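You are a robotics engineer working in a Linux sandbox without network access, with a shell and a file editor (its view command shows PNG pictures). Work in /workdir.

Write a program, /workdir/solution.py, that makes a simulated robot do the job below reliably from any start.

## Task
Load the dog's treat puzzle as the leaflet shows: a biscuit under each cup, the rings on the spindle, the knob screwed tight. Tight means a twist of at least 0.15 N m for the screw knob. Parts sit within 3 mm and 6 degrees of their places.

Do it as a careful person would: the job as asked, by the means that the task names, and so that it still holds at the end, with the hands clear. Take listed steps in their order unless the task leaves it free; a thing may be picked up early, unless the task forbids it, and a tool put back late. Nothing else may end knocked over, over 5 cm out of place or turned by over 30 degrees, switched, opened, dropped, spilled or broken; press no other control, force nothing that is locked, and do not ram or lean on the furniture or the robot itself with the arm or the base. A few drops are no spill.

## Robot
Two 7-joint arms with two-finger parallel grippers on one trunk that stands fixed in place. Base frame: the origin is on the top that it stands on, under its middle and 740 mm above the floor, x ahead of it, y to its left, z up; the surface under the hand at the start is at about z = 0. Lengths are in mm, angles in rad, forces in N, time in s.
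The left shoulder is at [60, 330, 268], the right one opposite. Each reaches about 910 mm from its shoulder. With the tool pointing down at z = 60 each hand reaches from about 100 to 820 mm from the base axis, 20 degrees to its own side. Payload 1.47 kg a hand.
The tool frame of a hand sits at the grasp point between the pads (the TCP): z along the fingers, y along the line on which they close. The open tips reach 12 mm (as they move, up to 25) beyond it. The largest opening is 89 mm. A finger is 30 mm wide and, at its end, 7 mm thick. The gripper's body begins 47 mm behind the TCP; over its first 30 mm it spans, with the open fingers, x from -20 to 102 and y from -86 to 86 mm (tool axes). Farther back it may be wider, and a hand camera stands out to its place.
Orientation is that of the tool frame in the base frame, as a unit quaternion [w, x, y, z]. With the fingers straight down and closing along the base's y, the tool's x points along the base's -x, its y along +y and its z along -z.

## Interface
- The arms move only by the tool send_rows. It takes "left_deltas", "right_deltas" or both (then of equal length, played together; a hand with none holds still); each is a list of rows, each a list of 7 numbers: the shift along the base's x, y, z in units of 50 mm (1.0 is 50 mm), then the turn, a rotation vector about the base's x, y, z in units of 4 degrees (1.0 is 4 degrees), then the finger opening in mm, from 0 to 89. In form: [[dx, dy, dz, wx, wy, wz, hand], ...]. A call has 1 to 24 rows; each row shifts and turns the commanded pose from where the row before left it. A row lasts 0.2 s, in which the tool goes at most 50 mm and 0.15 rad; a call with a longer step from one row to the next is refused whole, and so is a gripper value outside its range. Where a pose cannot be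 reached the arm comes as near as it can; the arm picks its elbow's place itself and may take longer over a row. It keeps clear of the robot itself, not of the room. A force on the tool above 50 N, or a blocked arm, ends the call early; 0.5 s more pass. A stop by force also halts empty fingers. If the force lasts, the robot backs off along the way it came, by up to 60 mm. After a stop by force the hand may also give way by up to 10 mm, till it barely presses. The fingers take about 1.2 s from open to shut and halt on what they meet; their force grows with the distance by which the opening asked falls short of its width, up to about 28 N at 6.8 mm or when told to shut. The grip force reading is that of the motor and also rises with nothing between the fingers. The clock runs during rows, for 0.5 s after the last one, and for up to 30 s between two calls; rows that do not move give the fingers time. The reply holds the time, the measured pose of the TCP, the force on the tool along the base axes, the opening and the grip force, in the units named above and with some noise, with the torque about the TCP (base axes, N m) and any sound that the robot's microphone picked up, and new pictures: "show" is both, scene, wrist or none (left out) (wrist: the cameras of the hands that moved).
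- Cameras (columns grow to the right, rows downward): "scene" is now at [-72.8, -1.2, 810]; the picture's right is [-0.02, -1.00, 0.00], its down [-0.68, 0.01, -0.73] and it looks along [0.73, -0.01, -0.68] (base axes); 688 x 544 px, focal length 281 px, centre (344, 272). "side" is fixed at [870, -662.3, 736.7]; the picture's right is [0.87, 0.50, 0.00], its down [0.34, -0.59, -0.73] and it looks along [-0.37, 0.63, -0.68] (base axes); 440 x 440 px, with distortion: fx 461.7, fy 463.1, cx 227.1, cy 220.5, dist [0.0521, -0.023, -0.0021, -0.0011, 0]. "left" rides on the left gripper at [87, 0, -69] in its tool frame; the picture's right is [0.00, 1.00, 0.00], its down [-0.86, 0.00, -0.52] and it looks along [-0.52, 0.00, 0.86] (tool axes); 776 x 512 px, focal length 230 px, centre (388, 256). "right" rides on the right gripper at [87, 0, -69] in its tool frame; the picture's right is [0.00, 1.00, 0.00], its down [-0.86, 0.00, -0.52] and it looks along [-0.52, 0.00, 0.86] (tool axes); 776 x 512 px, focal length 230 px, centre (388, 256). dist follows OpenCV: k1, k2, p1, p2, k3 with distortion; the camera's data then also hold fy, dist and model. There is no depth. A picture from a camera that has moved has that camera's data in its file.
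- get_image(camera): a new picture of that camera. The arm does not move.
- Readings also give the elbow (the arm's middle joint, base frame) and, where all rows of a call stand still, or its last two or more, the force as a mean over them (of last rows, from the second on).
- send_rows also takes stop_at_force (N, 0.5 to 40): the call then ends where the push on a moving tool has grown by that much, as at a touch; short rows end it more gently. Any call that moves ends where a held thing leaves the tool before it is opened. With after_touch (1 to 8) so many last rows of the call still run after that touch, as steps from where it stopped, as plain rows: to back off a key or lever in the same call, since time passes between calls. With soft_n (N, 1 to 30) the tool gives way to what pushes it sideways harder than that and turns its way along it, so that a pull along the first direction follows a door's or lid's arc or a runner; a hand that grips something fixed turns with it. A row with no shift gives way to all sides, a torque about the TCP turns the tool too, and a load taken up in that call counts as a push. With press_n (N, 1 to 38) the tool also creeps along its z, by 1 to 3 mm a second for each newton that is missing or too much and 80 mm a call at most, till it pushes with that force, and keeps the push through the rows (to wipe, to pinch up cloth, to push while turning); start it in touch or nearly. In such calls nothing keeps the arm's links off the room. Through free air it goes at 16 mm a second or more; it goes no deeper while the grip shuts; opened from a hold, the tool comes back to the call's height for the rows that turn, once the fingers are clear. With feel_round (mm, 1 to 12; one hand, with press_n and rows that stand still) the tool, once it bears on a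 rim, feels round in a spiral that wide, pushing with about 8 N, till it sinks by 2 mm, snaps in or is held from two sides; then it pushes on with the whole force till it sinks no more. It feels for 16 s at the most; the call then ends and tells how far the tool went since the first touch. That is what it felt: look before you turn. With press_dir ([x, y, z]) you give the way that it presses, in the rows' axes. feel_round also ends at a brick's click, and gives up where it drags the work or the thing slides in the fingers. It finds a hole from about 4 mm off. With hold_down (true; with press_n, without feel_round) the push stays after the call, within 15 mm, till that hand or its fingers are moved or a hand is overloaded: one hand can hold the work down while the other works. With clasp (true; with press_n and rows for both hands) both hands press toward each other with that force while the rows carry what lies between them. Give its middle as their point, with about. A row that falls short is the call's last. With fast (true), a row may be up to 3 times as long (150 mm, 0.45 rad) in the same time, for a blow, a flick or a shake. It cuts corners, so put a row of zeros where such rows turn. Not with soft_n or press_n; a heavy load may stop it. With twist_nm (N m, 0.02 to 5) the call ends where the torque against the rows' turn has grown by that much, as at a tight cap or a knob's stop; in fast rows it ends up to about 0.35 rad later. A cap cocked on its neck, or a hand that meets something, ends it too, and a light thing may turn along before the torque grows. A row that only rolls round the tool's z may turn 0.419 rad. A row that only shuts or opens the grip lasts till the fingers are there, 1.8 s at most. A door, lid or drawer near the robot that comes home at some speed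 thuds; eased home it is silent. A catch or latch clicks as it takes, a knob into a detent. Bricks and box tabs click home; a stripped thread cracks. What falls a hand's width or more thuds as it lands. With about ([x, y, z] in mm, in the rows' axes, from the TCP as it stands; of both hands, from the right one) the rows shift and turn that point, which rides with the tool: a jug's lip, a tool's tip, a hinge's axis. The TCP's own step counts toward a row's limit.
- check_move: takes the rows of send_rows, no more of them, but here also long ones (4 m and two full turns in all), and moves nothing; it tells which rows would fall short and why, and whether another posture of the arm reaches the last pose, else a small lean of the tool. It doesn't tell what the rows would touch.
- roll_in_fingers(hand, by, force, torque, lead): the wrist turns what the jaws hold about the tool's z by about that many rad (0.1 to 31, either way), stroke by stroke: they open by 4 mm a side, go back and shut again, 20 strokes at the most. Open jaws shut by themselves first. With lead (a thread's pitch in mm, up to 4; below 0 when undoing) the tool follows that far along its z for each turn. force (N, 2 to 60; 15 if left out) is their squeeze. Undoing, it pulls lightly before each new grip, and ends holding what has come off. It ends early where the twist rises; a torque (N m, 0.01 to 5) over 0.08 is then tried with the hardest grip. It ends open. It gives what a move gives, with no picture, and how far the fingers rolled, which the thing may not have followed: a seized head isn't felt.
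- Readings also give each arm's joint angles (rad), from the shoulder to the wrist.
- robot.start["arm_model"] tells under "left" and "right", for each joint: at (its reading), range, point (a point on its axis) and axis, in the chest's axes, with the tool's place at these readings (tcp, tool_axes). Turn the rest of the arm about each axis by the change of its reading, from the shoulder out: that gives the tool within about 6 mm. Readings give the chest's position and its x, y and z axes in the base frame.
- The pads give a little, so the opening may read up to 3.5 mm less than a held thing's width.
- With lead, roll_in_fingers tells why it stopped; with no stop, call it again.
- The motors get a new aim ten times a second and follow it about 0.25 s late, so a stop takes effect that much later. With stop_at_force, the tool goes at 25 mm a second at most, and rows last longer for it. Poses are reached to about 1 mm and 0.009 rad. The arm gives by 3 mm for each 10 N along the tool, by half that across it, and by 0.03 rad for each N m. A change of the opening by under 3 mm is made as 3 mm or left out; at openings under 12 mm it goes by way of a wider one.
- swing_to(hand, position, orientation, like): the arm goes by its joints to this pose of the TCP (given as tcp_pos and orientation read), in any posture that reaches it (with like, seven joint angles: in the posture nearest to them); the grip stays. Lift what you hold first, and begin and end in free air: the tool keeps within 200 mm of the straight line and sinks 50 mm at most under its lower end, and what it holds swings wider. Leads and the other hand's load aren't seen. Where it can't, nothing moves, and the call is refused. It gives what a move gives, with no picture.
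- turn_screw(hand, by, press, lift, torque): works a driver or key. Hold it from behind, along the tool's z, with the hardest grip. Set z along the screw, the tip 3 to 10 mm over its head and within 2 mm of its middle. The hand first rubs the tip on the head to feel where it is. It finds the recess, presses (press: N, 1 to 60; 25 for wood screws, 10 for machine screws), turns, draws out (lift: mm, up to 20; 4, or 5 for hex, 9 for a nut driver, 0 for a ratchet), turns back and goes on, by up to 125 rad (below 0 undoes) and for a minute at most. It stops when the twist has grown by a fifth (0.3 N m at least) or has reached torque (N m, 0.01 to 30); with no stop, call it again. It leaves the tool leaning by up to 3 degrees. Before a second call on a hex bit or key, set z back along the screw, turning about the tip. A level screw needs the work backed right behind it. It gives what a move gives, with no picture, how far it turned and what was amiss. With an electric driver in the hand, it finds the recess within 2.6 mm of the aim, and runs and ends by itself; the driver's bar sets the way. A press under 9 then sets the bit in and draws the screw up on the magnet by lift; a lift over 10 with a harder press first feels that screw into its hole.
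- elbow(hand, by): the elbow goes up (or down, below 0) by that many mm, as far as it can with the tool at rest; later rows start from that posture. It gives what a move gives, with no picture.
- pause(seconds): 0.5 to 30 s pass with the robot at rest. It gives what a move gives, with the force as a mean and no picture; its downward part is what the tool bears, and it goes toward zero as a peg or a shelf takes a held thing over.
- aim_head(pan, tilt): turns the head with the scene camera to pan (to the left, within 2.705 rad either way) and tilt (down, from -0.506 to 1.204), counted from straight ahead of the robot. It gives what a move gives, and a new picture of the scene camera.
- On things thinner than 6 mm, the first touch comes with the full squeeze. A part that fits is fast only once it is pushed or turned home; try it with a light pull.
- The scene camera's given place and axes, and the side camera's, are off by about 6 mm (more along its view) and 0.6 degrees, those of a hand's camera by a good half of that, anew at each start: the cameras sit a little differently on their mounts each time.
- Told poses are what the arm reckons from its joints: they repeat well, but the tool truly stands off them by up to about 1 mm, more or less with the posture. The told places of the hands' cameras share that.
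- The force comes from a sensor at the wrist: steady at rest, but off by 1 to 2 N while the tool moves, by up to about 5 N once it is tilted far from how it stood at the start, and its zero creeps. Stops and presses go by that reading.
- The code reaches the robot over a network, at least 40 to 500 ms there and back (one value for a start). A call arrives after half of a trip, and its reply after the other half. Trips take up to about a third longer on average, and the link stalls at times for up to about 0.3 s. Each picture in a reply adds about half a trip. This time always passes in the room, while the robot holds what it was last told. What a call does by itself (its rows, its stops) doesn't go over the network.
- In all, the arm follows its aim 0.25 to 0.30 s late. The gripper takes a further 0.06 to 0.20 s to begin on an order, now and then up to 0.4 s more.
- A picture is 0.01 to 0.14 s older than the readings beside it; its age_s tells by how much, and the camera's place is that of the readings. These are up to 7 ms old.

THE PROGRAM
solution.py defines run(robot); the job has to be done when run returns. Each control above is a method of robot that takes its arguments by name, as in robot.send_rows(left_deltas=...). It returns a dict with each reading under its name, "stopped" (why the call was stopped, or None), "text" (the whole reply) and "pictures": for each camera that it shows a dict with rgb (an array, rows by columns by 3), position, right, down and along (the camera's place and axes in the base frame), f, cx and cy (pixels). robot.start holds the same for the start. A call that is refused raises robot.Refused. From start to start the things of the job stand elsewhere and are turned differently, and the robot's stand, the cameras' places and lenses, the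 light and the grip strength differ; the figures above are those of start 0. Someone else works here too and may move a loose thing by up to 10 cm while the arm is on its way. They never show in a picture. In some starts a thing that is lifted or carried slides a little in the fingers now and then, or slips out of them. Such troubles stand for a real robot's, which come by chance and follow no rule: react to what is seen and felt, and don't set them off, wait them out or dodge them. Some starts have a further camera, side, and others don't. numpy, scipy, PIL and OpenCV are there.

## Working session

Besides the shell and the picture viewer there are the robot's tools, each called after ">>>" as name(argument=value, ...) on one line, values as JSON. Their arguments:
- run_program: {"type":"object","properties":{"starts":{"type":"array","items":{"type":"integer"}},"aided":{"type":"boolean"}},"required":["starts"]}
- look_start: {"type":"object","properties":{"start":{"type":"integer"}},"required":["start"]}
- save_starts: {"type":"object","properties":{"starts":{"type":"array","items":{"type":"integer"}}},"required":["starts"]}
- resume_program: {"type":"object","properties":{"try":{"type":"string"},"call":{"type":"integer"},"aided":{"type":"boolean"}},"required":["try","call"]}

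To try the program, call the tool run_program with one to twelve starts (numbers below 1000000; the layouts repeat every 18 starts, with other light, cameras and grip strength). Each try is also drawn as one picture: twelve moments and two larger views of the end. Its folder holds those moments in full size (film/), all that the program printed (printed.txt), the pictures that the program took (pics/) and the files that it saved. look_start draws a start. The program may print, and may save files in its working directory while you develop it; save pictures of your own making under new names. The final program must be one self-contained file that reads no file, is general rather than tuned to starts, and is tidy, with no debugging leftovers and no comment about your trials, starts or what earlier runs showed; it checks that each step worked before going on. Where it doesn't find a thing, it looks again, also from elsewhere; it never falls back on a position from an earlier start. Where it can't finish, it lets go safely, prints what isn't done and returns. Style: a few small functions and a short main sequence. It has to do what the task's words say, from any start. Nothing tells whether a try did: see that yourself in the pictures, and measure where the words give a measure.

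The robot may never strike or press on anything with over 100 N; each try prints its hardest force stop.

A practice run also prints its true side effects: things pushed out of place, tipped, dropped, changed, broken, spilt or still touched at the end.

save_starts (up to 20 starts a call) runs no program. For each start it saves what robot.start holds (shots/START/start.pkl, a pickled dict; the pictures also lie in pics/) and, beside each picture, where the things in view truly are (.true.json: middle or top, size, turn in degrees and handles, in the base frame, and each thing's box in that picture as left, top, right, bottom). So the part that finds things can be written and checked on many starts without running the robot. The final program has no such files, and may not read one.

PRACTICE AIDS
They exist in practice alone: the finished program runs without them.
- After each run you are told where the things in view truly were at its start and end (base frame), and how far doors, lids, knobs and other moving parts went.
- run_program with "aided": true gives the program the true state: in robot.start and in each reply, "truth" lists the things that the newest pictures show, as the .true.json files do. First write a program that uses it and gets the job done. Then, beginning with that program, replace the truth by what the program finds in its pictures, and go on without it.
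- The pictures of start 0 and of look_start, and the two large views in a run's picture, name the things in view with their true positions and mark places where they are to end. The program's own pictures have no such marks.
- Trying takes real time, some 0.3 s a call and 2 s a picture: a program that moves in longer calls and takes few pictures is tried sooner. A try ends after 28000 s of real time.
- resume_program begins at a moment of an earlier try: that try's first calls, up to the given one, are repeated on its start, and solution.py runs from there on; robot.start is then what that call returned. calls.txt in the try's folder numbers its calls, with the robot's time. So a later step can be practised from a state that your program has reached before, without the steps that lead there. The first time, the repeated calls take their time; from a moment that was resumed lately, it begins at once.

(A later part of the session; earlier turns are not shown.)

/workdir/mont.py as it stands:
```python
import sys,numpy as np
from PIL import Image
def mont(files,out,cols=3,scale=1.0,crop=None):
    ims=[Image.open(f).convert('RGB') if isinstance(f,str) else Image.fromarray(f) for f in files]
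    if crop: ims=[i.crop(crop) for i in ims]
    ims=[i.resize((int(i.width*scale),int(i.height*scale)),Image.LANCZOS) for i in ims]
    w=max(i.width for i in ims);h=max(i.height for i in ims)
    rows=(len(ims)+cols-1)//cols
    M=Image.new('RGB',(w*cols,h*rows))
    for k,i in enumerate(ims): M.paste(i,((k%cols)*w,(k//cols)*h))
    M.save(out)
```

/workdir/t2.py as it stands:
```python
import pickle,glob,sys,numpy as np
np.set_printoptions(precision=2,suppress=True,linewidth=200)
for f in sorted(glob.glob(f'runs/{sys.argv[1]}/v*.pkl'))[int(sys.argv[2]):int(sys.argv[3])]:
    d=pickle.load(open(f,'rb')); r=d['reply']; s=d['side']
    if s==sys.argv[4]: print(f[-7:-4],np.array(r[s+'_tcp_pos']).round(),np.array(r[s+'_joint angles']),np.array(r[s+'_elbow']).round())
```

>>> run_program(starts=[0,2,5,6,8,10,11,12,16,22,25,35], aided=true)

```text
start 0: the program ran to its end; ended at 957 s after 409 calls; force stops 0; side effects: none; picture: runs/017_start0/film.png
truly, at the start (base frame, mm): puzzle board middle [493.0, -83.0, 46.0], turned 173.0 degrees; marrow biscuit middle [560.0, -416.0, 14.0], turned 107.0 degrees; red puzzle cup middle [476.0, 158.0, 28.0], turned 119.0 degrees; marrow biscuit middle [545.0, -369.0, 14.0], turned 107.0 degrees; yellow puzzle cup middle [471.0, 241.0, 28.0], turned 115.0 degrees; marrow biscuit middle [531.0, -321.0, 14.0], turned 107.0 degrees; green puzzle cup middle [466.0, 306.0, 28.0], turned 80.0 degrees; marrow biscuit middle [516.0, -273.0, 14.0], turned 107.0 degrees; blue puzzle cup middle [458.0, 369.0, 28.0], turned 120.0 degrees; ring biscuit middle [481.0, -404.0, 10.0], turned 107.0 degrees; chew ring middle [552.0, 172.0, 10.0], turned -18.0 degrees; ring biscuit middle [457.0, -328.0, 10.0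], turned 107.0 degrees; chew ring middle [545.0, 275.0, 10.0], turned 95.0 degrees; screw knob middle [537.0, 360.0, 18.0], turned 95.0 degrees; leaflet middle [219.0, -17.0, 133.0], turned 89.0 degrees; treat tray middle [500.0, -356.0, 7.0], turned 107.0 degrees
truly, at the end (base frame, mm): puzzle board middle [492.0, -83.0, 46.0], turned 173.0 degrees; marrow biscuit middle [389.0, -113.0, 31.0], turned 175.0 degrees; red puzzle cup middle [583.0, -137.0, 45.0], turned 97.0 degrees; marrow biscuit middle [595.0, -55.0, 31.0], turned 159.0 degrees; yellow puzzle cup middle [389.0, -113.0, 45.0], turned 83.0 degrees; marrow biscuit middle [400.0, -29.0, 31.0], turned 144.0 degrees; green puzzle cup middle [595.0, -55.0, 45.0], turned 53.0 degrees; marrow biscuit middle [583.0, -137.0, 31.0], turned 160.0 degrees; blue puzzle cup middle [397.0, -30.0, 45.0], turned 101.0 degrees; ring biscuit middle [490.0, -84.0, 57.0], turned 124.0 degrees; chew ring middle [492.0, -83.0, 45.0], turned 16.0 degrees; ring biscuit middle [492.0, -83.0, 33.0], turned 126.0 degrees; chew ring middle [492.0, -83.0, 69.0], turned 59.0 degrees; screw knob middle [492.0, -83.0, 89.0], turned 28.0 degrees; treat tray middle [500.0, -356.0, 7.0], turned 107.0 degrees; parts tray middle [508.0, 277.0, 7.0], turned 95.0 degrees
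Trying again, as the marrow biscuit is not where it was.
The puzzle is loaded and its knob is tight.

start 2: the program ran to its end; ended at 1007 s after 395 calls; force stops 0; side effects: none; picture: runs/017_start2/film.png
truly, at the start (base frame, mm): puzzle board middle [458.0, -55.0, 46.0], turned 96.0 degrees; marrow biscuit middle [497.0, -429.0, 14.0], turned 92.0 degrees; red puzzle cup middle [450.0, 174.0, 28.0], turned 90.0 degrees; marrow biscuit middle [495.0, -379.0, 14.0], turned 92.0 degrees; yellow puzzle cup middle [450.0, 239.0, 28.0], turned 110.0 degrees; marrow biscuit middle [493.0, -329.0, 14.0], turned 92.0 degrees; green puzzle cup middle [450.0, 304.0, 28.0], turned 75.0 degrees; marrow biscuit middle [491.0, -279.0, 14.0], turned 92.0 degrees; blue puzzle cup middle [448.0, 368.0, 28.0], turned 115.0 degrees; ring biscuit middle [423.0, -397.0, 10.0], turned 92.0 degrees; chew ring middle [526.0, 184.0, 10.0], turned 90.0 degrees; ring biscuit middle [420.0, -317.0, 10.0], turned 92.0 degrees; chew ring middle [526.0, 266.0, 10.0], turned 90.0 degrees; screw knob middle [526.0, 352.0, 18.0], turned 90.0 degrees; treat tray middle [454.0, -356.0, 7.0], turned 92.0 degrees; parts tray middle [490.0, 272.0, 7.0], turned 90.0 degrees
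truly, at the end (base frame, mm): puzzle board middle [457.0, -54.0, 46.0], turned 95.0 degrees; marrow biscuit middle [508.0, -147.0, 31.0], turned 113.0 degrees; red puzzle cup middle [424.0, -155.0, 45.0], turned 65.0 degrees; marrow biscuit middle [425.0, -155.0, 31.0], turned 172.0 degrees; yellow puzzle cup middle [407.0, 40.0, 45.0], turned 95.0 degrees; marrow biscuit middle [407.0, 40.0, 31.0], turned 143.0 degrees; green puzzle cup middle [508.0, -148.0, 45.0], turned 37.0 degrees; marrow biscuit middle [490.0, 47.0, 31.0], turned 128.0 degrees; blue puzzle cup middle [488.0, 46.0, 45.0], turned 96.0 degrees; ring biscuit middle [455.0, -54.0, 57.0], turned 135.0 degrees; chew ring middle [457.0, -54.0, 45.0], turned 116.0 degrees; ring biscuit middle [458.0, -56.0, 33.0], turned 141.0 degrees; chew ring middle [457.0, -53.0, 69.0], turned 50.0 degrees; screw knob middle [457.0, -54.0, 89.0], turned 27.0 degrees; treat tray middle [454.0, -356.0, 7.0], turned 92.0 degrees; parts tray middle [490.0, 272.0, 7.0], turned 90.0 degrees
The puzzle is loaded and its knob is tight.

start 5: the program ran to its end; ended at 980 s after 403 calls; force stops 0; side effects: none; picture: runs/017_start5/film.png
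truly, at the start (base frame, mm): puzzle board middle [494.0, -46.0, 46.0], turned -158.0 degrees; marrow biscuit middle [589.0, -398.0, 14.0], turned 91.0 degrees; red puzzle cup middle [477.0, 176.0, 28.0], turned 85.0 degrees; marrow biscuit middle [588.0, -348.0, 14.0], turned 91.0 degrees; yellow puzzle cup middle [482.0, 241.0, 28.0], turned 105.0 degrees; marrow biscuit middle [587.0, -298.0, 14.0], turned 91.0 degrees; green puzzle cup middle [488.0, 306.0, 28.0], turned 70.0 degrees; marrow biscuit middle [587.0, -248.0, 14.0], turned 91.0 degrees; blue puzzle cup middle [491.0, 370.0, 28.0], turned 110.0 degrees; ring biscuit middle [516.0, -364.0, 10.0], turned 91.0 degrees; chew ring middle [554.0, 180.0, 10.0], turned 85.0 degrees; ring biscuit middle [515.0, -284.0, 10.0], turned 91.0 degrees; chew ring middle [560.0, 262.0, 10.0], turned 85.0 degrees; screw knob middle [567.0, 348.0, 18.0], turned 85.0 degrees; leaflet middle [205.0, -23.0, 133.0], turned 92.0 degrees; treat tray middle [548.0, -324.0, 7.0], turned 91.0 degrees
truly, at the end (base frame, mm): puzzle board middle [493.0, -46.0, 46.0], turned -158.0 degrees; marrow biscuit middle [386.0, -44.0, 31.0], turned 133.0 degrees; red puzzle cup middle [600.0, -49.0, 45.0], turned 65.0 degrees; marrow biscuit middle [569.0, 29.0, 31.0], turned 127.0 degrees; yellow puzzle cup middle [418.0, -122.0, 45.0], turned 22.0 degrees; marrow biscuit middle [600.0, -49.0, 31.0], turned 112.0 degrees; green puzzle cup middle [569.0, 29.0, 45.0], turned 22.0 degrees; marrow biscuit middle [418.0, -122.0, 31.0], turned 49.0 degrees; blue puzzle cup middle [386.0, -43.0, 45.0], turned 58.0 degrees; ring biscuit middle [494.0, -46.0, 33.0], turned 128.0 degrees; chew ring middle [494.0, -46.0, 45.0], turned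 91.0 degrees; ring biscuit middle [493.0, -47.0, 57.0], turned 112.0 degrees; chew ring middle [494.0, -47.0, 69.0], turned 46.0 degrees; screw knob middle [493.0, -46.0, 89.0], turned 38.0 degrees; treat tray middle [548.0, -324.0, 7.0], turned 91.0 degrees; parts tray middle [525.0, 271.0, 7.0], turned 85.0 degrees
Trying again, as the marrow biscuit is not where it was.
The puzzle is loaded and its knob is tight.

start 6: the program ran to its end; ended at 973 s after 410 calls; force stops 0; side effects: none; picture: runs/017_start6/film.png
truly, at the start (base frame, mm): puzzle board middle [476.0, -51.0, 46.0], turned 97.0 degrees; marrow biscuit middle [596.0, -429.0, 14.0], turned 116.0 degrees; red puzzle cup middle [500.0, 174.0, 28.0], turned 90.0 degrees; marrow biscuit middle [575.0, -384.0, 14.0], turned 116.0 degrees; yellow puzzle cup middle [500.0, 239.0, 28.0], turned 110.0 degrees; marrow biscuit middle [553.0, -339.0, 14.0], turned 116.0 degrees; green puzzle cup middle [500.0, 304.0, 28.0], turned 75.0 degrees; marrow biscuit middle [531.0, -294.0, 14.0], turned 116.0 degrees; blue puzzle cup middle [498.0, 368.0, 28.0], turned 115.0 degrees; ring biscuit middle [516.0, -429.0, 10.0], turned 116.0 degrees; chew ring middle [576.0, 184.0, 10.0], turned 90.0 degrees; ring biscuit middle [482.0, -357.0, 10.0], turned 116.0 degrees; chew ring middle [576.0, 266.0, 10.0], turned 90.0 degrees; screw knob middle [576.0, 352.0, 18.0], turned 90.0 degrees; leaflet middle [245.0, 4.0, 133.0], turned 92.0 degrees; treat tray middle [528.0, -379.0, 7.0], turned 116.0 degrees
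truly, at the end (base frame, mm): puzzle board middle [474.0, -51.0, 46.0], turned 96.0 degrees; marrow biscuit middle [505.0, 51.0, 31.0], turned -178.0 degrees; red puzzle cup middle [442.0, -153.0, 45.0], turned 36.0 degrees; marrow biscuit middle [526.0, -144.0, 31.0], turned 167.0 degrees; yellow puzzle cup middle [422.0, 42.0, 45.0], turned 95.0 degrees; marrow biscuit middle [422.0, 42.0, 31.0], turned -178.0 degrees; green puzzle cup middle [526.0, -144.0, 45.0], turned 36.0 degrees; marrow biscuit middle [444.0, -154.0, 31.0], turned 167.0 degrees; blue puzzle cup middle [503.0, 51.0, 45.0], turned 97.0 degrees; ring biscuit middle [475.0, -51.0, 57.0], turned 151.0 degrees; chew ring middle [474.0, -52.0, 45.0], turned 85.0 degrees; ring biscuit middle [473.0, -51.0, 33.0], turned 152.0 degrees; chew ring middle [474.0, -52.0, 69.0], turned 52.0 degrees; screw knob middle [474.0, -51.0, 89.0], turned 30.0 degrees; treat tray middle [528.0, -379.0, 7.0], turned 116.0 degrees; parts tray middle [540.0, 272.0, 7.0], turned 90.0 degrees
Trying again, as something is in the way of the red cup.
The puzzle is loaded and its knob is tight.

start 8: the program ran to its end; ended at 921 s after 373 calls; force stops 0; side effects: none; picture: runs/017_start8/film.png
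truly, at the start (base frame, mm): puzzle board middle [484.0, -45.0, 46.0], turned 24.0 degrees; marrow biscuit middle [549.0, -411.0, 14.0], turned 93.0 degrees; red puzzle cup middle [480.0, 177.0, 28.0], turned 88.0 degrees; marrow biscuit middle [546.0, -361.0, 14.0], turned 93.0 degrees; yellow puzzle cup middle [482.0, 242.0, 28.0], turned 108.0 degrees; marrow biscuit middle [543.0, -311.0, 14.0], turned 93.0 degrees; green puzzle cup middle [484.0, 307.0, 28.0], turned 73.0 degrees; marrow biscuit middle [540.0, -261.0, 14.0], turned 93.0 degrees; blue puzzle cup middle [484.0, 371.0, 28.0], turned 113.0 degrees; ring biscuit middle [475.0, -380.0, 10.0], turned 93.0 degrees; chew ring middle [556.0, 184.0, 10.0], turned 88.0 degrees; ring biscuit middle [470.0, -301.0, 10.0], turned 93.0 degrees; chew ring middle [559.0, 266.0, 10.0], turned 88.0 degrees; screw knob middle [561.0, 352.0, 18.0], turned 88.0 degrees; leaflet middle [193.0, -66.0, 133.0], turned 92.0 degrees; parts tray middle [523.0, 273.0, 7.0], turned 88.0 degrees
truly, at the end (base frame, mm): puzzle board middle [483.0, -45.0, 46.0], turned 24.0 degrees; marrow biscuit middle [589.0, -43.0, 31.0], turned 118.0 degrees; red puzzle cup middle [377.0, -47.0, 45.0], turned 37.0 degrees; marrow biscuit middle [411.0, -123.0, 31.0], turned 162.0 degrees; yellow puzzle cup middle [554.0, 33.0, 45.0], turned 114.0 degrees; marrow biscuit middle [556.0, 33.0, 31.0], turned 132.0 degrees; green puzzle cup middle [410.0, -123.0, 45.0], turned 24.0 degrees; marrow biscuit middle [376.0, -46.0, 31.0], turned 132.0 degrees; blue puzzle cup middle [586.0, -44.0, 45.0], turned 96.0 degrees; ring biscuit middle [483.0, -45.0, 57.0], turned 134.0 degrees; chew ring middle [482.0, -45.0, 69.0], turned 97.0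 degrees; ring biscuit middle [484.0, -46.0, 33.0], turned 117.0 degrees; chew ring middle [483.0, -46.0, 45.0], turned 52.0 degrees; screw knob middle [483.0, -45.0, 89.0], turned 37.0 degrees; treat tray middle [505.0, -339.0, 7.0], turned 93.0 degrees; parts tray middle [523.0, 273.0, 7.0], turned 88.0 degrees
truly, parts that move: iron heat dial turns from 0 (shut) to 270 (open) degrees: 0 at the start, 0 to 0 on the way, 0 at the end
The puzzle is loaded and its knob is tight.

start 10: the program ran to its end; ended at 1050 s after 385 calls; force stops 0; side effects: none; picture: runs/017_start10/film.png
truly, at the start (base frame, mm): puzzle board middle [425.0, -61.0, 46.0], turned 95.0 degrees; marrow biscuit middle [512.0, -430.0, 14.0], turned 91.0 degrees; red puzzle cup middle [450.0, 174.0, 28.0], turned 90.0 degrees; marrow biscuit middle [511.0, -380.0, 14.0], turned 91.0 degrees; yellow puzzle cup middle [450.0, 239.0, 28.0], turned 110.0 degrees; marrow biscuit middle [510.0, -330.0, 14.0], turned 91.0 degrees; green puzzle cup middle [450.0, 304.0, 28.0], turned 75.0 degrees; marrow biscuit middle [510.0, -280.0, 14.0], turned 91.0 degrees; blue puzzle cup middle [448.0, 368.0, 28.0], turned 115.0 degrees; ring biscuit middle [439.0, -396.0, 10.0], turned 91.0 degrees; chew ring middle [526.0, 184.0, 10.0], turned 90.0 degrees; ring biscuit middle [438.0, -316.0, 10.0], turned 91.0 degrees; chew ring middle [526.0, 266.0, 10.0], turned 90.0 degrees; screw knob middle [526.0, 352.0, 18.0], turned 90.0 degrees; treat tray middle [471.0, -355.0, 7.0], turned 91.0 degrees; leaflet middle [212.0, -34.0, 133.0], turned 89.0 degrees
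truly, at the end (base frame, mm): puzzle board middle [424.0, -60.0, 46.0], turned 95.0 degrees; marrow biscuit middle [374.0, 35.0, 31.0], turned -176.0 degrees; red puzzle cup middle [389.0, -161.0, 45.0], turned 64.0 degrees; marrow biscuit middle [458.0, 41.0, 31.0], turned 140.0 degrees; yellow puzzle cup middle [374.0, 34.0, 45.0], turned 94.0 degrees; marrow biscuit middle [474.0, -154.0, 31.0], turned 117.0 degrees; green puzzle cup middle [473.0, -154.0, 45.0], turned 35.0 degrees; marrow biscuit middle [390.0, -161.0, 31.0], turned 65.0 degrees; blue puzzle cup middle [455.0, 41.0, 45.0], turned 94.0 degrees; ring biscuit middle [424.0, -60.0, 57.0], turned 144.0 degrees; chew ring middle [424.0, -60.0, 69.0], turned 79.0 degrees; ring biscuit middle [425.0, -61.0, 33.0], turned 125.0 degrees; chew ring middle [424.0, -60.0, 45.0], turned 49.0 degrees; screw knob middle [424.0, -60.0, 89.0], turned 28.0 degrees; treat tray middle [471.0, -355.0, 7.0], turned 91.0 degrees; parts tray middle [490.0, 272.0, 7.0], turned 90.0 degrees
The puzzle is loaded and its knob is tight.

start 11: the program ran to its end; ended at 971 s after 404 calls; force stops 0; side effects: none; picture: runs/017_start11/film.png
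truly, at the start (base frame, mm): puzzle board middle [488.0, -106.0, 46.0], turned 83.0 degrees; marrow biscuit middle [585.0, -482.0, 14.0], turned 94.0 degrees; red puzzle cup middle [501.0, 127.0, 28.0], turned 91.0 degrees; marrow biscuit middle [582.0, -432.0, 14.0], turned 94.0 degrees; yellow puzzle cup middle [499.0, 192.0, 28.0], turned 111.0 degrees; marrow biscuit middle [578.0, -382.0, 14.0], turned 94.0 degrees; green puzzle cup middle [498.0, 257.0, 28.0], turned 76.0 degrees; marrow biscuit middle [575.0, -332.0, 14.0], turned 94.0 degrees; blue puzzle cup middle [494.0, 321.0, 28.0], turned 116.0 degrees; ring biscuit middle [511.0, -452.0, 10.0], turned 94.0 degrees; chew ring middle [592.0, 130.0, 10.0], turned 15.0 degrees; ring biscuit middle [505.0, -372.0, 10.0], turned 94.0 degrees; chew ring middle [574.0, 221.0, 10.0], turned 91.0 degrees; screw knob middle [572.0, 307.0, 18.0], turned 91.0 degrees; parts tray middle [538.0, 226.0, 7.0], turned 91.0 degrees; treat tray middle [540.0, -410.0, 7.0], turned 94.0 degrees
truly, at the end (base frame, mm): puzzle board middle [487.0, -105.0, 46.0], turned 83.0 degrees; marrow biscuit middle [517.0, -207.0, 31.0], turned 117.0 degrees; red puzzle cup middle [434.0, -198.0, 45.0], turned 66.0 degrees; marrow biscuit middle [457.0, -3.0, 31.0], turned 177.0 degrees; yellow puzzle cup middle [457.0, -3.0, 45.0], turned 83.0 degrees; marrow biscuit middle [434.0, -198.0, 31.0], turned 162.0 degrees; green puzzle cup middle [517.0, -207.0, 45.0], turned 23.0 degrees; marrow biscuit middle [540.0, -13.0, 31.0], turned 117.0 degrees; blue puzzle cup middle [538.0, -12.0, 45.0], turned 83.0 degrees; ring biscuit middle [486.0, -106.0, 33.0], turned 82.0 degrees; chew ring middle [486.0, -106.0, 45.0], turned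 -58.0 degrees; ring biscuit middle [486.0, -106.0, 57.0], turned 66.0 degrees; chew ring middle [486.0, -106.0, 69.0], turned -12.0 degrees; screw knob middle [487.0, -105.0, 89.0], turned 25.0 degrees; treat tray middle [540.0, -410.0, 7.0], turned 94.0 degrees; parts tray middle [538.0, 226.0, 7.0], turned 91.0 degrees
Trying again, as the red cup is not where it was.
The puzzle is loaded and its knob is tight.

start 12: the program ran to its end; ended at 868 s after 383 calls; force stops 0; side effects: puzzle leaflet is still touched; picture: runs/017_start12/film.png
truly, at the start (base frame, mm): puzzle board middle [543.0, -84.0, 46.0], turned 21.0 degrees; marrow biscuit middle [593.0, -481.0, 14.0], turned 79.0 degrees; red puzzle cup middle [511.0, 125.0, 28.0], turned 91.0 degrees; marrow biscuit middle [603.0, -432.0, 14.0], turned 79.0 degrees; yellow puzzle cup middle [510.0, 190.0, 28.0], turned 111.0 degrees; marrow biscuit middle [612.0, -383.0, 14.0], turned 79.0 degrees; green puzzle cup middle [510.0, 255.0, 28.0], turned 76.0 degrees; marrow biscuit middle [622.0, -334.0, 14.0], turned 79.0 degrees; blue puzzle cup middle [507.0, 319.0, 28.0], turned 116.0 degrees; ring biscuit middle [529.0, -433.0, 10.0], turned 79.0 degrees; chew ring middle [587.0, 136.0, 10.0], turned 91.0 degrees; ring biscuit middle [544.0, -355.0, 10.0], turned 79.0 degrees; chew ring middle [586.0, 218.0, 10.0], turned 91.0 degrees; screw knob middle [585.0, 304.0, 18.0], turned 91.0 degrees; leaflet middle [253.0, -143.0, 133.0], turned 91.0 degrees; parts tray middle [550.0, 223.0, 7.0], turned 91.0 degrees
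truly, at the end (base frame, mm): puzzle board middle [542.0, -84.0, 46.0], turned 21.0 degrees; marrow biscuit middle [436.0, -80.0, 31.0], turned 115.0 degrees; red puzzle cup middle [436.0, -80.0, 45.0], turned 83.0 degrees; marrow biscuit middle [466.0, -159.0, 31.0], turned 115.0 degrees; yellow puzzle cup middle [619.0, -9.0, 45.0], turned 112.0 degrees; marrow biscuit middle [649.0, -87.0, 31.0], turned 110.0 degrees; green puzzle cup middle [465.0, -158.0, 45.0], turned 21.0 degrees; marrow biscuit middle [619.0, -9.0, 31.0], turned 70.0 degrees; blue puzzle cup middle [646.0, -87.0, 45.0], turned 93.0 degrees; ring biscuit middle [542.0, -83.0, 57.0], turned 116.0 degrees; chew ring middle [542.0, -84.0, 45.0], turned 97.0 degrees; ring biscuit middle [543.0, -83.0, 33.0], turned 116.0 degrees; chew ring middle [542.0, -84.0, 69.0], turned 61.0 degrees; screw knob middle [542.0, -84.0, 93.0], turned -132.0 degrees; leaflet middle [247.0, -140.0, 133.0], turned 92.0 degrees; parts tray middle [550.0, 223.0, 7.0], turned 91.0 degrees
truly, parts that move: iron heat dial turns from 0 (shut) to 270 (open) degrees: 0 at the start, 0 to 0 on the way, 0 at the end
Trying again, as the right arm fell short.
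Trying again, as the right arm fell short.
Trying again, as the right arm fell short.
Stopped, as the screw knob does not get tight. Not done: the knob checked tight.
While clearing the hands: the right arm fell short.

start 16: the program ran to its end; ended at 1051 s after 429 calls; force stops 0; side effects: none; picture: runs/017_start16/film.png
truly, at the start (base frame, mm): puzzle board middle [477.0, -57.0, 46.0], turned 34.0 degrees; marrow biscuit middle [577.0, -428.0, 14.0], turned 93.0 degrees; red puzzle cup middle [450.0, 174.0, 28.0], turned 90.0 degrees; marrow biscuit middle [574.0, -379.0, 14.0], turned 93.0 degrees; yellow puzzle cup middle [450.0, 239.0, 28.0], turned 110.0 degrees; marrow biscuit middle [571.0, -329.0, 14.0], turned 93.0 degrees; green puzzle cup middle [450.0, 304.0, 28.0], turned 75.0 degrees; marrow biscuit middle [568.0, -279.0, 14.0], turned 93.0 degrees; blue puzzle cup middle [448.0, 368.0, 28.0], turned 115.0 degrees; ring biscuit middle [503.0, -398.0, 10.0], turned 93.0 degrees; chew ring middle [526.0, 184.0, 10.0], turned 90.0 degrees; ring biscuit middle [498.0, -318.0, 10.0], turned 93.0 degrees; chew ring middle [526.0, 266.0, 10.0], turned 90.0 degrees; screw knob middle [526.0, 352.0, 18.0], turned 90.0 degrees; parts tray middle [490.0, 272.0, 7.0], turned 90.0 degrees; treat tray middle [533.0, -356.0, 7.0], turned 93.0 degrees
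truly, at the end (base frame, mm): puzzle board middle [476.0, -56.0, 46.0], turned 31.0 degrees; marrow biscuit middle [537.0, 30.0, 31.0], turned 170.0 degrees; red puzzle cup middle [371.0, -71.0, 45.0], turned 77.0 degrees; marrow biscuit middle [581.0, -41.0, 31.0], turned 125.0 degrees; yellow puzzle cup middle [537.0, 30.0, 45.0], turned 121.0 degrees; marrow biscuit middle [415.0, -143.0, 31.0], turned 169.0 degrees; green puzzle cup middle [414.0, -143.0, 45.0], turned 32.0 degrees; marrow biscuit middle [370.0, -72.0, 31.0], turned 80.0 degrees; blue puzzle cup middle [580.0, -42.0, 45.0], turned 104.0 degrees; ring biscuit middle [476.0, -58.0, 33.0], turned 125.0 degrees; chew ring middle [476.0, -57.0, 45.0], turned 91.0 degrees; ring biscuit middle [476.0, -57.0, 57.0], turned 125.0 degrees; chew ring middle [477.0, -57.0, 69.0], turned 46.0 degrees; screw knob middle [476.0, -56.0, 89.0], turned 32.0 degrees; treat tray middle [533.0, -357.0, 7.0], turned 94.0 degrees; parts tray middle [490.0, 271.0, 7.0], turned 90.0 degrees
The puzzle is loaded and its knob is tight.

start 22: the program ran to its end; ended at 1047 s after 381 calls; force stops 0; side effects: none; picture: runs/017_start22/film.png
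truly, at the start (base frame, mm): puzzle board middle [481.0, -56.0, 46.0], turned 96.0 degrees; marrow biscuit middle [550.0, -430.0, 14.0], turned 90.0 degrees; red puzzle cup middle [423.0, 179.0, 28.0], turned 68.0 degrees; marrow biscuit middle [550.0, -380.0, 14.0], turned 90.0 degrees; yellow puzzle cup middle [435.0, 242.0, 28.0], turned 107.0 degrees; marrow biscuit middle [550.0, -330.0, 14.0], turned 90.0 degrees; green puzzle cup middle [438.0, 306.0, 28.0], turned 72.0 degrees; marrow biscuit middle [550.0, -280.0, 14.0], turned 90.0 degrees; blue puzzle cup middle [439.0, 370.0, 28.0], turned 112.0 degrees; ring biscuit middle [478.0, -395.0, 10.0], turned 90.0 degrees; chew ring middle [516.0, 163.0, 10.0], turned 65.0 degrees; ring biscuit middle [478.0, -315.0, 10.0], turned 90.0 degrees; chew ring middle [512.0, 265.0, 10.0], turned 87.0 degrees; screw knob middle [516.0, 350.0, 18.0], turned 87.0 degrees; parts tray middle [476.0, 272.0, 7.0], turned 87.0 degrees; leaflet middle [208.0, -25.0, 133.0], turned 105.0 degrees
truly, at the end (base frame, mm): puzzle board middle [481.0, -56.0, 46.0], turned 96.0 degrees; marrow biscuit middle [429.0, 37.0, 31.0], turned -174.0 degrees; red puzzle cup middle [450.0, -158.0, 45.0], turned 15.0 degrees; marrow biscuit middle [512.0, 46.0, 31.0], turned 127.0 degrees; yellow puzzle cup middle [428.0, 36.0, 45.0], turned 97.0 degrees; marrow biscuit middle [449.0, -158.0, 31.0], turned 111.0 degrees; green puzzle cup middle [534.0, -149.0, 45.0], turned 37.0 degrees; marrow biscuit middle [534.0, -148.0, 31.0], turned 111.0 degrees; blue puzzle cup middle [509.0, 46.0, 45.0], turned 96.0 degrees; ring biscuit middle [481.0, -55.0, 57.0], turned 127.0 degrees; chew ring middle [481.0, -57.0, 45.0], turned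 72.0 degrees; ring biscuit middle [481.0, -56.0, 33.0], turned 127.0 degrees; chew ring middle [481.0, -56.0, 69.0], turned 48.0 degrees; screw knob middle [481.0, -56.0, 89.0], turned 26.0 degrees; treat tray middle [510.0, -355.0, 7.0], turned 90.0 degrees; parts tray middle [476.0, 272.0, 7.0], turned 87.0 degrees
The puzzle is loaded and its knob is tight.

start 25: the program ran to its end; ended at 897 s after 389 calls; force stops 0; side effects: none; picture: runs/017_start25/film.png
truly, at the start (base frame, mm): puzzle board middle [548.0, -98.0, 46.0], turned -10.0 degrees; marrow biscuit middle [622.0, -476.0, 14.0], turned 88.0 degrees; red puzzle cup middle [511.0, 127.0, 28.0], turned 88.0 degrees; marrow biscuit middle [624.0, -426.0, 14.0], turned 88.0 degrees; yellow puzzle cup middle [513.0, 192.0, 28.0], turned 108.0 degrees; marrow biscuit middle [626.0, -376.0, 14.0], turned 88.0 degrees; green puzzle cup middle [516.0, 257.0, 28.0], turned 73.0 degrees; marrow biscuit middle [628.0, -326.0, 14.0], turned 88.0 degrees; blue puzzle cup middle [516.0, 321.0, 28.0], turned 113.0 degrees; ring biscuit middle [551.0, -438.0, 10.0], turned 88.0 degrees; chew ring middle [587.0, 135.0, 10.0], turned 88.0 degrees; ring biscuit middle [554.0, -358.0, 10.0], turned 88.0 degrees; chew ring middle [590.0, 217.0, 10.0], turned 88.0 degrees; screw knob middle [593.0, 303.0, 18.0], turned 88.0 degrees; parts tray middle [554.0, 224.0, 7.0], turned 88.0 degrees; leaflet middle [265.0, -87.0, 133.0], turned 90.0 degrees
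truly, at the end (base frame, mm): puzzle board middle [548.0, -98.0, 46.0], turned -10.0 degrees; marrow biscuit middle [637.0, -157.0, 31.0], turned 107.0 degrees; red puzzle cup middle [460.0, -39.0, 45.0], turned 93.0 degrees; marrow biscuit middle [653.0, -74.0, 31.0], turned 167.0 degrees; yellow puzzle cup middle [653.0, -74.0, 45.0], turned 80.0 degrees; marrow biscuit middle [460.0, -39.0, 31.0], turned 123.0 degrees; green puzzle cup middle [445.0, -121.0, 45.0], turned 48.0 degrees; marrow biscuit middle [445.0, -121.0, 31.0], turned 123.0 degrees; blue puzzle cup middle [635.0, -155.0, 45.0], turned 61.0 degrees; ring biscuit middle [550.0, -97.0, 33.0], turned 122.0 degrees; chew ring middle [549.0, -98.0, 45.0], turned 93.0 degrees; ring biscuit middle [549.0, -98.0, 57.0], turned 121.0 degrees; chew ring middle [549.0, -98.0, 69.0], turned 47.0 degrees; screw knob middle [548.0, -98.0, 89.0], turned 35.0 degrees; treat tray middle [585.0, -399.0, 7.0], turned 88.0 degrees; parts tray middle [554.0, 224.0, 7.0], turned 88.0 degrees
The puzzle is loaded and its knob is tight.

start 35: the program ran to its end; ended at 1023 s after 418 calls; force stops 0; side effects: none; picture: runs/017_start35/film.png
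truly, at the start (base frame, mm): puzzle board middle [549.0, -65.0, 46.0], turned 0.0 degrees; marrow biscuit middle [567.0, -465.0, 14.0], turned 68.0 degrees; red puzzle cup middle [489.0, 50.0, 24.0], turned 64.0 degrees; marrow biscuit middle [586.0, -419.0, 14.0], turned 68.0 degrees; yellow puzzle cup middle [500.0, 189.0, 28.0], turned 110.0 degrees; marrow biscuit middle [605.0, -373.0, 14.0], turned 68.0 degrees; green puzzle cup middle [500.0, 254.0, 28.0], turned 75.0 degrees; marrow biscuit middle [624.0, -326.0, 14.0], turned 68.0 degrees; blue puzzle cup middle [498.0, 318.0, 28.0], turned 115.0 degrees; ring biscuit middle [514.0, -405.0, 10.0], turned 68.0 degrees; chew ring middle [576.0, 134.0, 10.0], turned 90.0 degrees; ring biscuit middle [544.0, -331.0, 10.0], turned 68.0 degrees; chew ring middle [576.0, 216.0, 10.0], turned 90.0 degrees; screw knob middle [576.0, 302.0, 18.0], turned 90.0 degrees; leaflet middle [246.0, -132.0, 133.0], turned 99.0 degrees; parts tray middle [540.0, 222.0, 7.0], turned 90.0 degrees
truly, at the end (base frame, mm): puzzle board middle [549.0, -65.0, 46.0], turned -2.0 degrees; marrow biscuit middle [649.0, -25.0, 31.0], turned 112.0 degrees; red puzzle cup middle [451.0, -20.0, 45.0], turned 93.0 degrees; marrow biscuit middle [451.0, -104.0, 31.0], turned 67.0 degrees; yellow puzzle cup middle [648.0, -26.0, 45.0], turned 88.0 degrees; marrow biscuit middle [648.0, -109.0, 31.0], turned 96.0 degrees; green puzzle cup middle [450.0, -105.0, 45.0], turned 59.0 degrees; marrow biscuit middle [452.0, -20.0, 31.0], turned 82.0 degrees; blue puzzle cup middle [644.0, -109.0, 45.0], turned 70.0 degrees; ring biscuit middle [551.0, -65.0, 33.0], turned 113.0 degrees; chew ring middle [550.0, -65.0, 69.0], turned 90.0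 degrees; ring biscuit middle [550.0, -65.0, 57.0], turned 97.0 degrees; chew ring middle [550.0, -65.0, 45.0], turned 45.0 degrees; screw knob middle [549.0, -65.0, 89.0], turned 34.0 degrees; treat tray middle [559.0, -381.0, 7.0], turned 68.0 degrees; parts tray middle [540.0, 222.0, 7.0], turned 90.0 degrees
truly, parts that move: iron heat dial turns from 0 (shut) to 270 (open) degrees: 0 at the start, 0 to 0 on the way, 0 at the end
Trying again, as the puzzle board is not where it was.
The puzzle is loaded and its knob is tight.
```

```bash
cd /workdir; tail -32 runs/017_start12/log.txt | cut -c1-210; python3 t2.py 017_start12 84 130 right; python3 -c "
from mont import mont
import glob
print(sorted(glob.glob('runs/017_start12/film/*')))"
```

```text
   off [-0.80 -0.00 -0.18] [0.03 0.14 -0.00]
   held v105 [-0.01 -0.09 -0.29] [0.05 0.01 0.00] like 0.59 0.59 w 35.60 20.70 TRUE [-1.15 1.74 -0.94] tilt 1
   board v105 [544.06 -83.49 -0.18] [-0.02 0.01 0.01] like 0.84
   off [0.03 -0.11 -0.13] [-0.03 -0.34 0.00]
   stop stopped in row 11 (left hand): the force on the tool changed by as much as was asked; the  [544.14 -83.84 111.15] (-1.40 1.20 1.00)
  insert gap 10.76 [0.17 0.18 -10.76] (-1.40 1.20 1.00) 35.60 20.40
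   board v106 [543.91 -83.19 -0.21] [-0.07 0.09 0.01] like 0.79
   locate (v106 v107) screw knob [543.80 -83.11 84.56] moved [-0.22 -0.01 1.27] tilt 0.47 like (0.65 0.68) TRUE [-1.74 -0.98 0.44] tilt 0
  check [-0.31 0.06 10.27] 0.47
   locate (v108 v109) screw knob [543.82 -83.17 84.86] moved [-0.20 -0.07 4.57] tilt 0.46 like (0.66 0.67) TRUE [-1.75 -0.92 0.14] tilt 0
  pre v110 [543.71 -83.08 84.96] [-0.12 0.09 0.10] like 0.37 TRUE [-1.71 -0.92 0.04] tilt 0
  roll [543.14 -83.84 105.22] (0.02 -0.12 -0.01) 54.00 None (fingers rolled: 19.024 strokes: 7)
  roll [542.64 -80.54 113.92] (0.05 -0.10 0.00) 54.00 the arm was blocked (forearm on something outside); the commanded pose is now the measured one (hardest press of base, trunk or arm so far: 67 N stops so fa
  twist -0.02 (-2.80 -6.10 1.90) -12.62 36.00
  twist -0.02 (-2.80 -6.30 2.10) -12.62 36.00
  twist -0.02 (-2.90 -6.20 2.10) -12.62 36.00
  twist -0.02 (-2.60 -6.20 2.00) -12.62 36.00
  twist -0.02 (-2.90 -6.20 1.80) -12.62 36.00
  twist -0.02 (-2.70 -6.00 2.10) -12.62 36.00
  twist -0.02 (-2.70 -6.20 2.10) -12.62 36.00
  twist -0.02 (-2.80 -6.00 1.90) -12.62 36.00
  twist -0.02 (-2.60 -6.00 2.00) -12.62 36.00
  twist -0.02 (-2.80 -6.00 1.90) -12.62 36.00
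  twist -0.02 (-2.40 -6.10 2.00) -12.62 36.00
  twist -0.02 (-2.50 -6.00 2.10) -12.62 36.00
  twist -0.01 (-2.40 -5.90 2.00) -12.62 36.00
  twist -0.02 (-2.50 -6.00 2.00) -12.62 36.00
  twist -0.03 (-2.60 -5.80 2.10) -12.62 36.00
TROUBLE the right arm fell short [543.14 -81.54 127.62]
TROUBLE the right arm fell short [542.54 -81.54 146.22]
TROUBLE the right arm fell short [542.44 -81.34 146.02]
END 868.00
086 [ 529. -478.  150.] [ 0.32  0.2  -0.65  2.08  0.15  0.91 -0.11] [ 164. -329.  547.]
087 [ 529. -387.  149.] [ 0.42  0.12 -0.56  2.15  0.08  0.89 -0.07] [ 144. -322.  553.]
088 [ 529. -432.   56.] [ 0.33  0.36 -0.55  2.19  0.3   0.67 -0.26] [ 206. -309.  527.]
089 [543. -84. 131.] [ 0.73  0.36 -0.29  1.88  0.13  0.92 -0.07] [ 181. -241.  525.]
090 [542. -83. 123.] [ 0.73  0.37 -0.29  1.9   0.13  0.9  -0.07] [ 183. -239.  523.]
091 [ 543. -129.  150.] [ 0.68  0.27 -0.31  1.95  0.1   0.94 -0.07] [ 168. -263.  537.]
092 [542. -38. 150.] [ 0.73  0.4  -0.22  1.76  0.1   1.   -0.07] [ 187. -231.  519.]
093 [519. 187. 150.] [ 0.92  0.53 -0.08  1.76  0.11  0.33 -0.08] [ 181. -178.  494.]
094 [549. 138. 150.] [ 0.86  0.59 -0.12  1.53  0.09  0.75 -0.06] [ 200. -177.  482.]
110 [543. -83. 139.] [ 0.67  0.34 -0.22  1.87  0.08  0.94 -0.05] [ 182. -247.  527.]
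['runs/017_start12/film/00_0s.png', 'runs/017_start12/film/01_41s.png', 'runs/017_start12/film/02_83s.png', 'runs/017_start12/film/03_107s.png', 'runs/017_start12/film/04_154s.png', 'runs/017_start12/film/05_220s.png', 'runs/017_start12/film/06_307s.png', 'runs/017_start12/film/07_427s.png', 'runs/017_start12/film/08_602s.png', 'runs/017_start12/film/09_708s.png', 'runs/017_start12/film/10_864s.png', 'runs/017_start12/film/11_868s.png']
```

View /workdir/runs/017_start12/film.png

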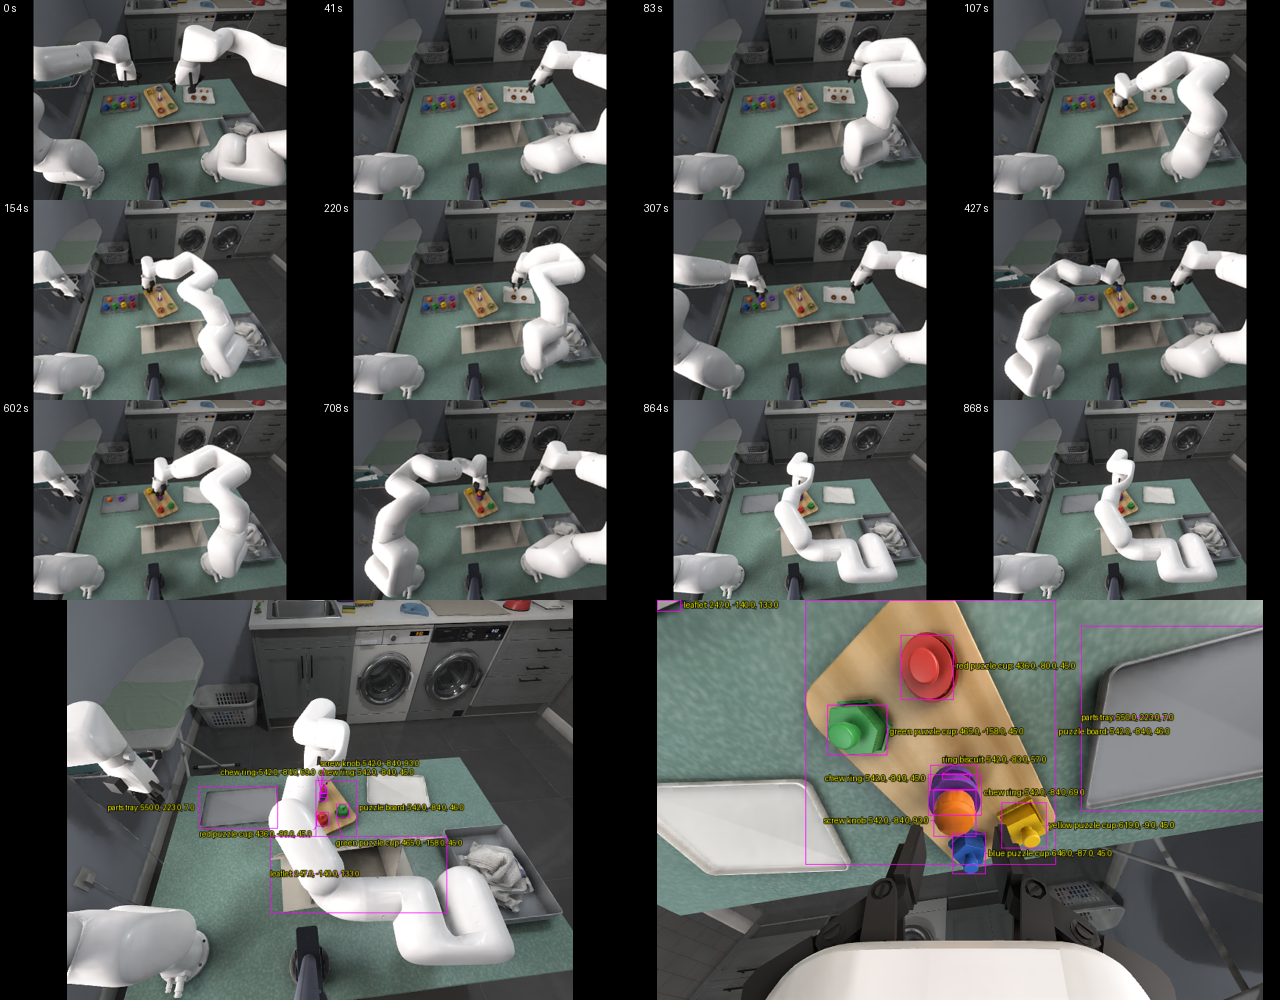

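```bash
cd /workdir && for d in runs/017_start*; do echo "== $d"; grep -E "^  roll" $d/log.txt | cut -c1-200 | sed 's/the commanded pose is now the measured one//'; grep -E "^  twist" $d/log.txt | awk '{printf "%s@%s ",$2,$6} END{print ""}'; done; grep -n roll runs/017_start12/calls.txt; grep -n roll runs/017_start0/calls.txt
```

```text
== runs/017_start0
  roll [491.84 -84.49 106.25] (-0.01 -0.11 0.01) 52.00 None (fingers rolled: 18.5 strokes: 7)
  roll [491.64 -84.49 101.75] (-0.02 -0.11 0.01) 52.00 None (fingers rolled: 15.708 strokes: 6)
  roll [491.64 -84.29 100.65] (-0.04 -0.09 0.01) 52.00 the twist at the wrist rose to the torque asked for (fingers rolled: 3.595 strokes: 4 stopped: the twist at the wrist rose to the torque asked fo
0.33@-106.99 
== runs/017_start10
  roll [424.63 -59.91 107.64] (0.02 0.03 0.00) 53.10 None (fingers rolled: 18.326 strokes: 7)
  roll [424.83 -59.41 102.74] (0.00 -0.01 -0.01) 52.00 None (fingers rolled: 15.708 strokes: 6)
  roll [423.63 -59.11 101.54] (0.02 0.01 0.00) 52.00 the twist at the wrist rose to the torque asked for (fingers rolled: 3.613 strokes: 4 stopped: the twist at the wrist rose to the torque asked for)
0.23@-106.99 
== runs/017_start11
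  roll [486.33 -105.44 105.44] (0.05 -0.03 0.00) 52.80 None (fingers rolled: 18.5 strokes: 7)
  roll [486.43 -105.34 101.34] (0.02 -0.08 0.00) 52.00 None (fingers rolled: 15.708 strokes: 6)
  roll [486.53 -104.94 100.64] (0.00 -0.10 0.00) 52.00 the twist at the wrist rose to the torque asked for (fingers rolled: 3.613 strokes: 4 stopped: the twist at the wrist rose to the torque asked fo
0.28@-109.64 
== runs/017_start12
  roll [543.14 -83.84 105.22] (0.02 -0.12 -0.01) 54.00 None (fingers rolled: 19.024 strokes: 7)
  roll [542.64 -80.54 113.92] (0.05 -0.10 0.00) 54.00 the arm was blocked (forearm on something outside);  (hardest press of base, trunk or arm so far: 67 N s
-0.02@-12.62 -0.02@-12.62 -0.02@-12.62 -0.02@-12.62 -0.02@-12.62 -0.02@-12.62 -0.02@-12.62 -0.02@-12.62 -0.02@-12.62 -0.02@-12.62 -0.02@-12.62 -0.02@-12.62 -0.01@-12.62 -0.02@-12.62 -0.03@-12.62 
== runs/017_start16
  roll [477.76 -56.42 107.20] (0.01 0.03 -0.02) 52.10 None (fingers rolled: 18.5 strokes: 7)
  roll [477.56 -56.12 102.60] (0.03 -0.01 -0.02) 52.10 None (fingers rolled: 15.708 strokes: 6)
  roll [476.76 -55.82 101.70] (0.00 0.04 -0.02) 52.10 the twist at the wrist rose to the torque asked for (fingers rolled: 3.595 strokes: 4 stopped: the twist at the wrist rose to the torque asked for
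0.31@-101.70 
== runs/017_start2
  roll [459.41 -53.20 106.52] (-0.02 -0.06 0.01) 52.00 None (fingers rolled: 18.5 strokes: 7)
  roll [459.01 -53.40 103.32] (-0.05 -0.08 0.00) 52.00 None (fingers rolled: 15.708 strokes: 6)
  roll [457.81 -53.20 102.92] (-0.04 -0.06 0.01) 52.40 the twist at the wrist rose to the torque asked for (fingers rolled: 3.595 strokes: 4 stopped: the twist at the wrist rose to the torque asked fo
0.22@-101.20 
== runs/017_start22
  roll [481.00 -54.80 105.03] (-0.08 0.05 -0.02) 53.30 None (fingers rolled: 18.5 strokes: 7)
  roll [481.40 -54.90 100.93] (-0.08 0.04 0.01) 52.10 None (fingers rolled: 15.708 strokes: 6)
  roll [480.60 -54.80 100.13] (-0.06 0.02 0.00) 52.10 the twist at the wrist rose to the torque asked for (fingers rolled: 3.595 strokes: 4 stopped: the twist at the wrist rose to the torque asked for
0.31@-107.66 
== runs/017_start25
  roll [549.08 -97.89 107.12] (-0.07 -0.04 0.00) 53.50 None (fingers rolled: 19.024 strokes: 7)
  roll [549.78 -97.79 102.82] (-0.06 -0.07 0.01) 53.50 None (fingers rolled: 15.708 strokes: 6)
  roll [549.28 -98.49 102.32] (-0.12 -0.07 0.00) 53.30 the twist at the wrist rose to the torque asked for (fingers rolled: 2.304 strokes: 3 stopped: the twist at the wrist rose to the torque asked fo
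0.12@-283.07 0.27@-283.65 
== runs/017_start35
  roll [548.54 -64.83 106.53] (-0.16 0.03 0.01) 52.10 None (fingers rolled: 19.024 strokes: 7)
  roll [547.84 -65.03 103.23] (-0.13 0.02 0.01) 52.10 None (fingers rolled: 15.708 strokes: 6)
  roll [548.24 -64.83 102.13] (-0.12 0.03 0.02) 52.10 the twist at the wrist rose to the torque asked for (fingers rolled: 2.304 strokes: 3 stopped: the twist at the wrist rose to the torque asked for
0.14@-282.09 0.32@-282.75 
== runs/017_start5
  roll [494.86 -46.24 105.67] (0.02 0.05 -0.01) 52.10 None (fingers rolled: 19.024 strokes: 7)
  roll [493.96 -47.24 101.97] (0.03 -0.01 -0.01) 52.10 None (fingers rolled: 15.708 strokes: 6)
  roll [493.66 -47.44 101.27] (0.01 0.05 -0.01) 52.10 the twist at the wrist rose to the torque asked for (fingers rolled: 2.304 strokes: 3 stopped: the twist at the wrist rose to the torque asked for
0.22@-277.54 
== runs/017_start6
  roll [475.90 -50.15 107.66] (0.01 0.02 -0.02) 53.10 None (fingers rolled: 18.5 strokes: 7)
  roll [476.00 -49.85 103.56] (0.02 0.03 -0.01) 53.10 None (fingers rolled: 15.708 strokes: 6)
  roll [474.80 -50.15 102.76] (0.02 0.05 -0.02) 52.00 the twist at the wrist rose to the torque asked for (fingers rolled: 3.595 strokes: 4 stopped: the twist at the wrist rose to the torque asked for
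0.35@-105.28 
== runs/017_start8
  roll [482.93 -44.91 107.13] (-0.04 -0.02 0.01) 52.00 None (fingers rolled: 19.024 strokes: 7)
  roll [482.93 -44.81 103.03] (-0.06 0.01 0.00) 52.00 None (fingers rolled: 15.708 strokes: 6)
  roll [482.83 -45.31 102.13] (-0.06 0.01 0.00) 52.00 the twist at the wrist rose to the torque asked for (fingers rolled: 2.339 strokes: 3 stopped: the twist at the wrist rose to the torque asked for
0.03@-277.54 0.42@-278.19 
358:358 804.2 s roll_in_fingers
359:359 839.2 s roll_in_fingers
382:382 816.3 s roll_in_fingers
383:383 880.6 s roll_in_fingers
384:384 916.3 s roll_in_fingers
```

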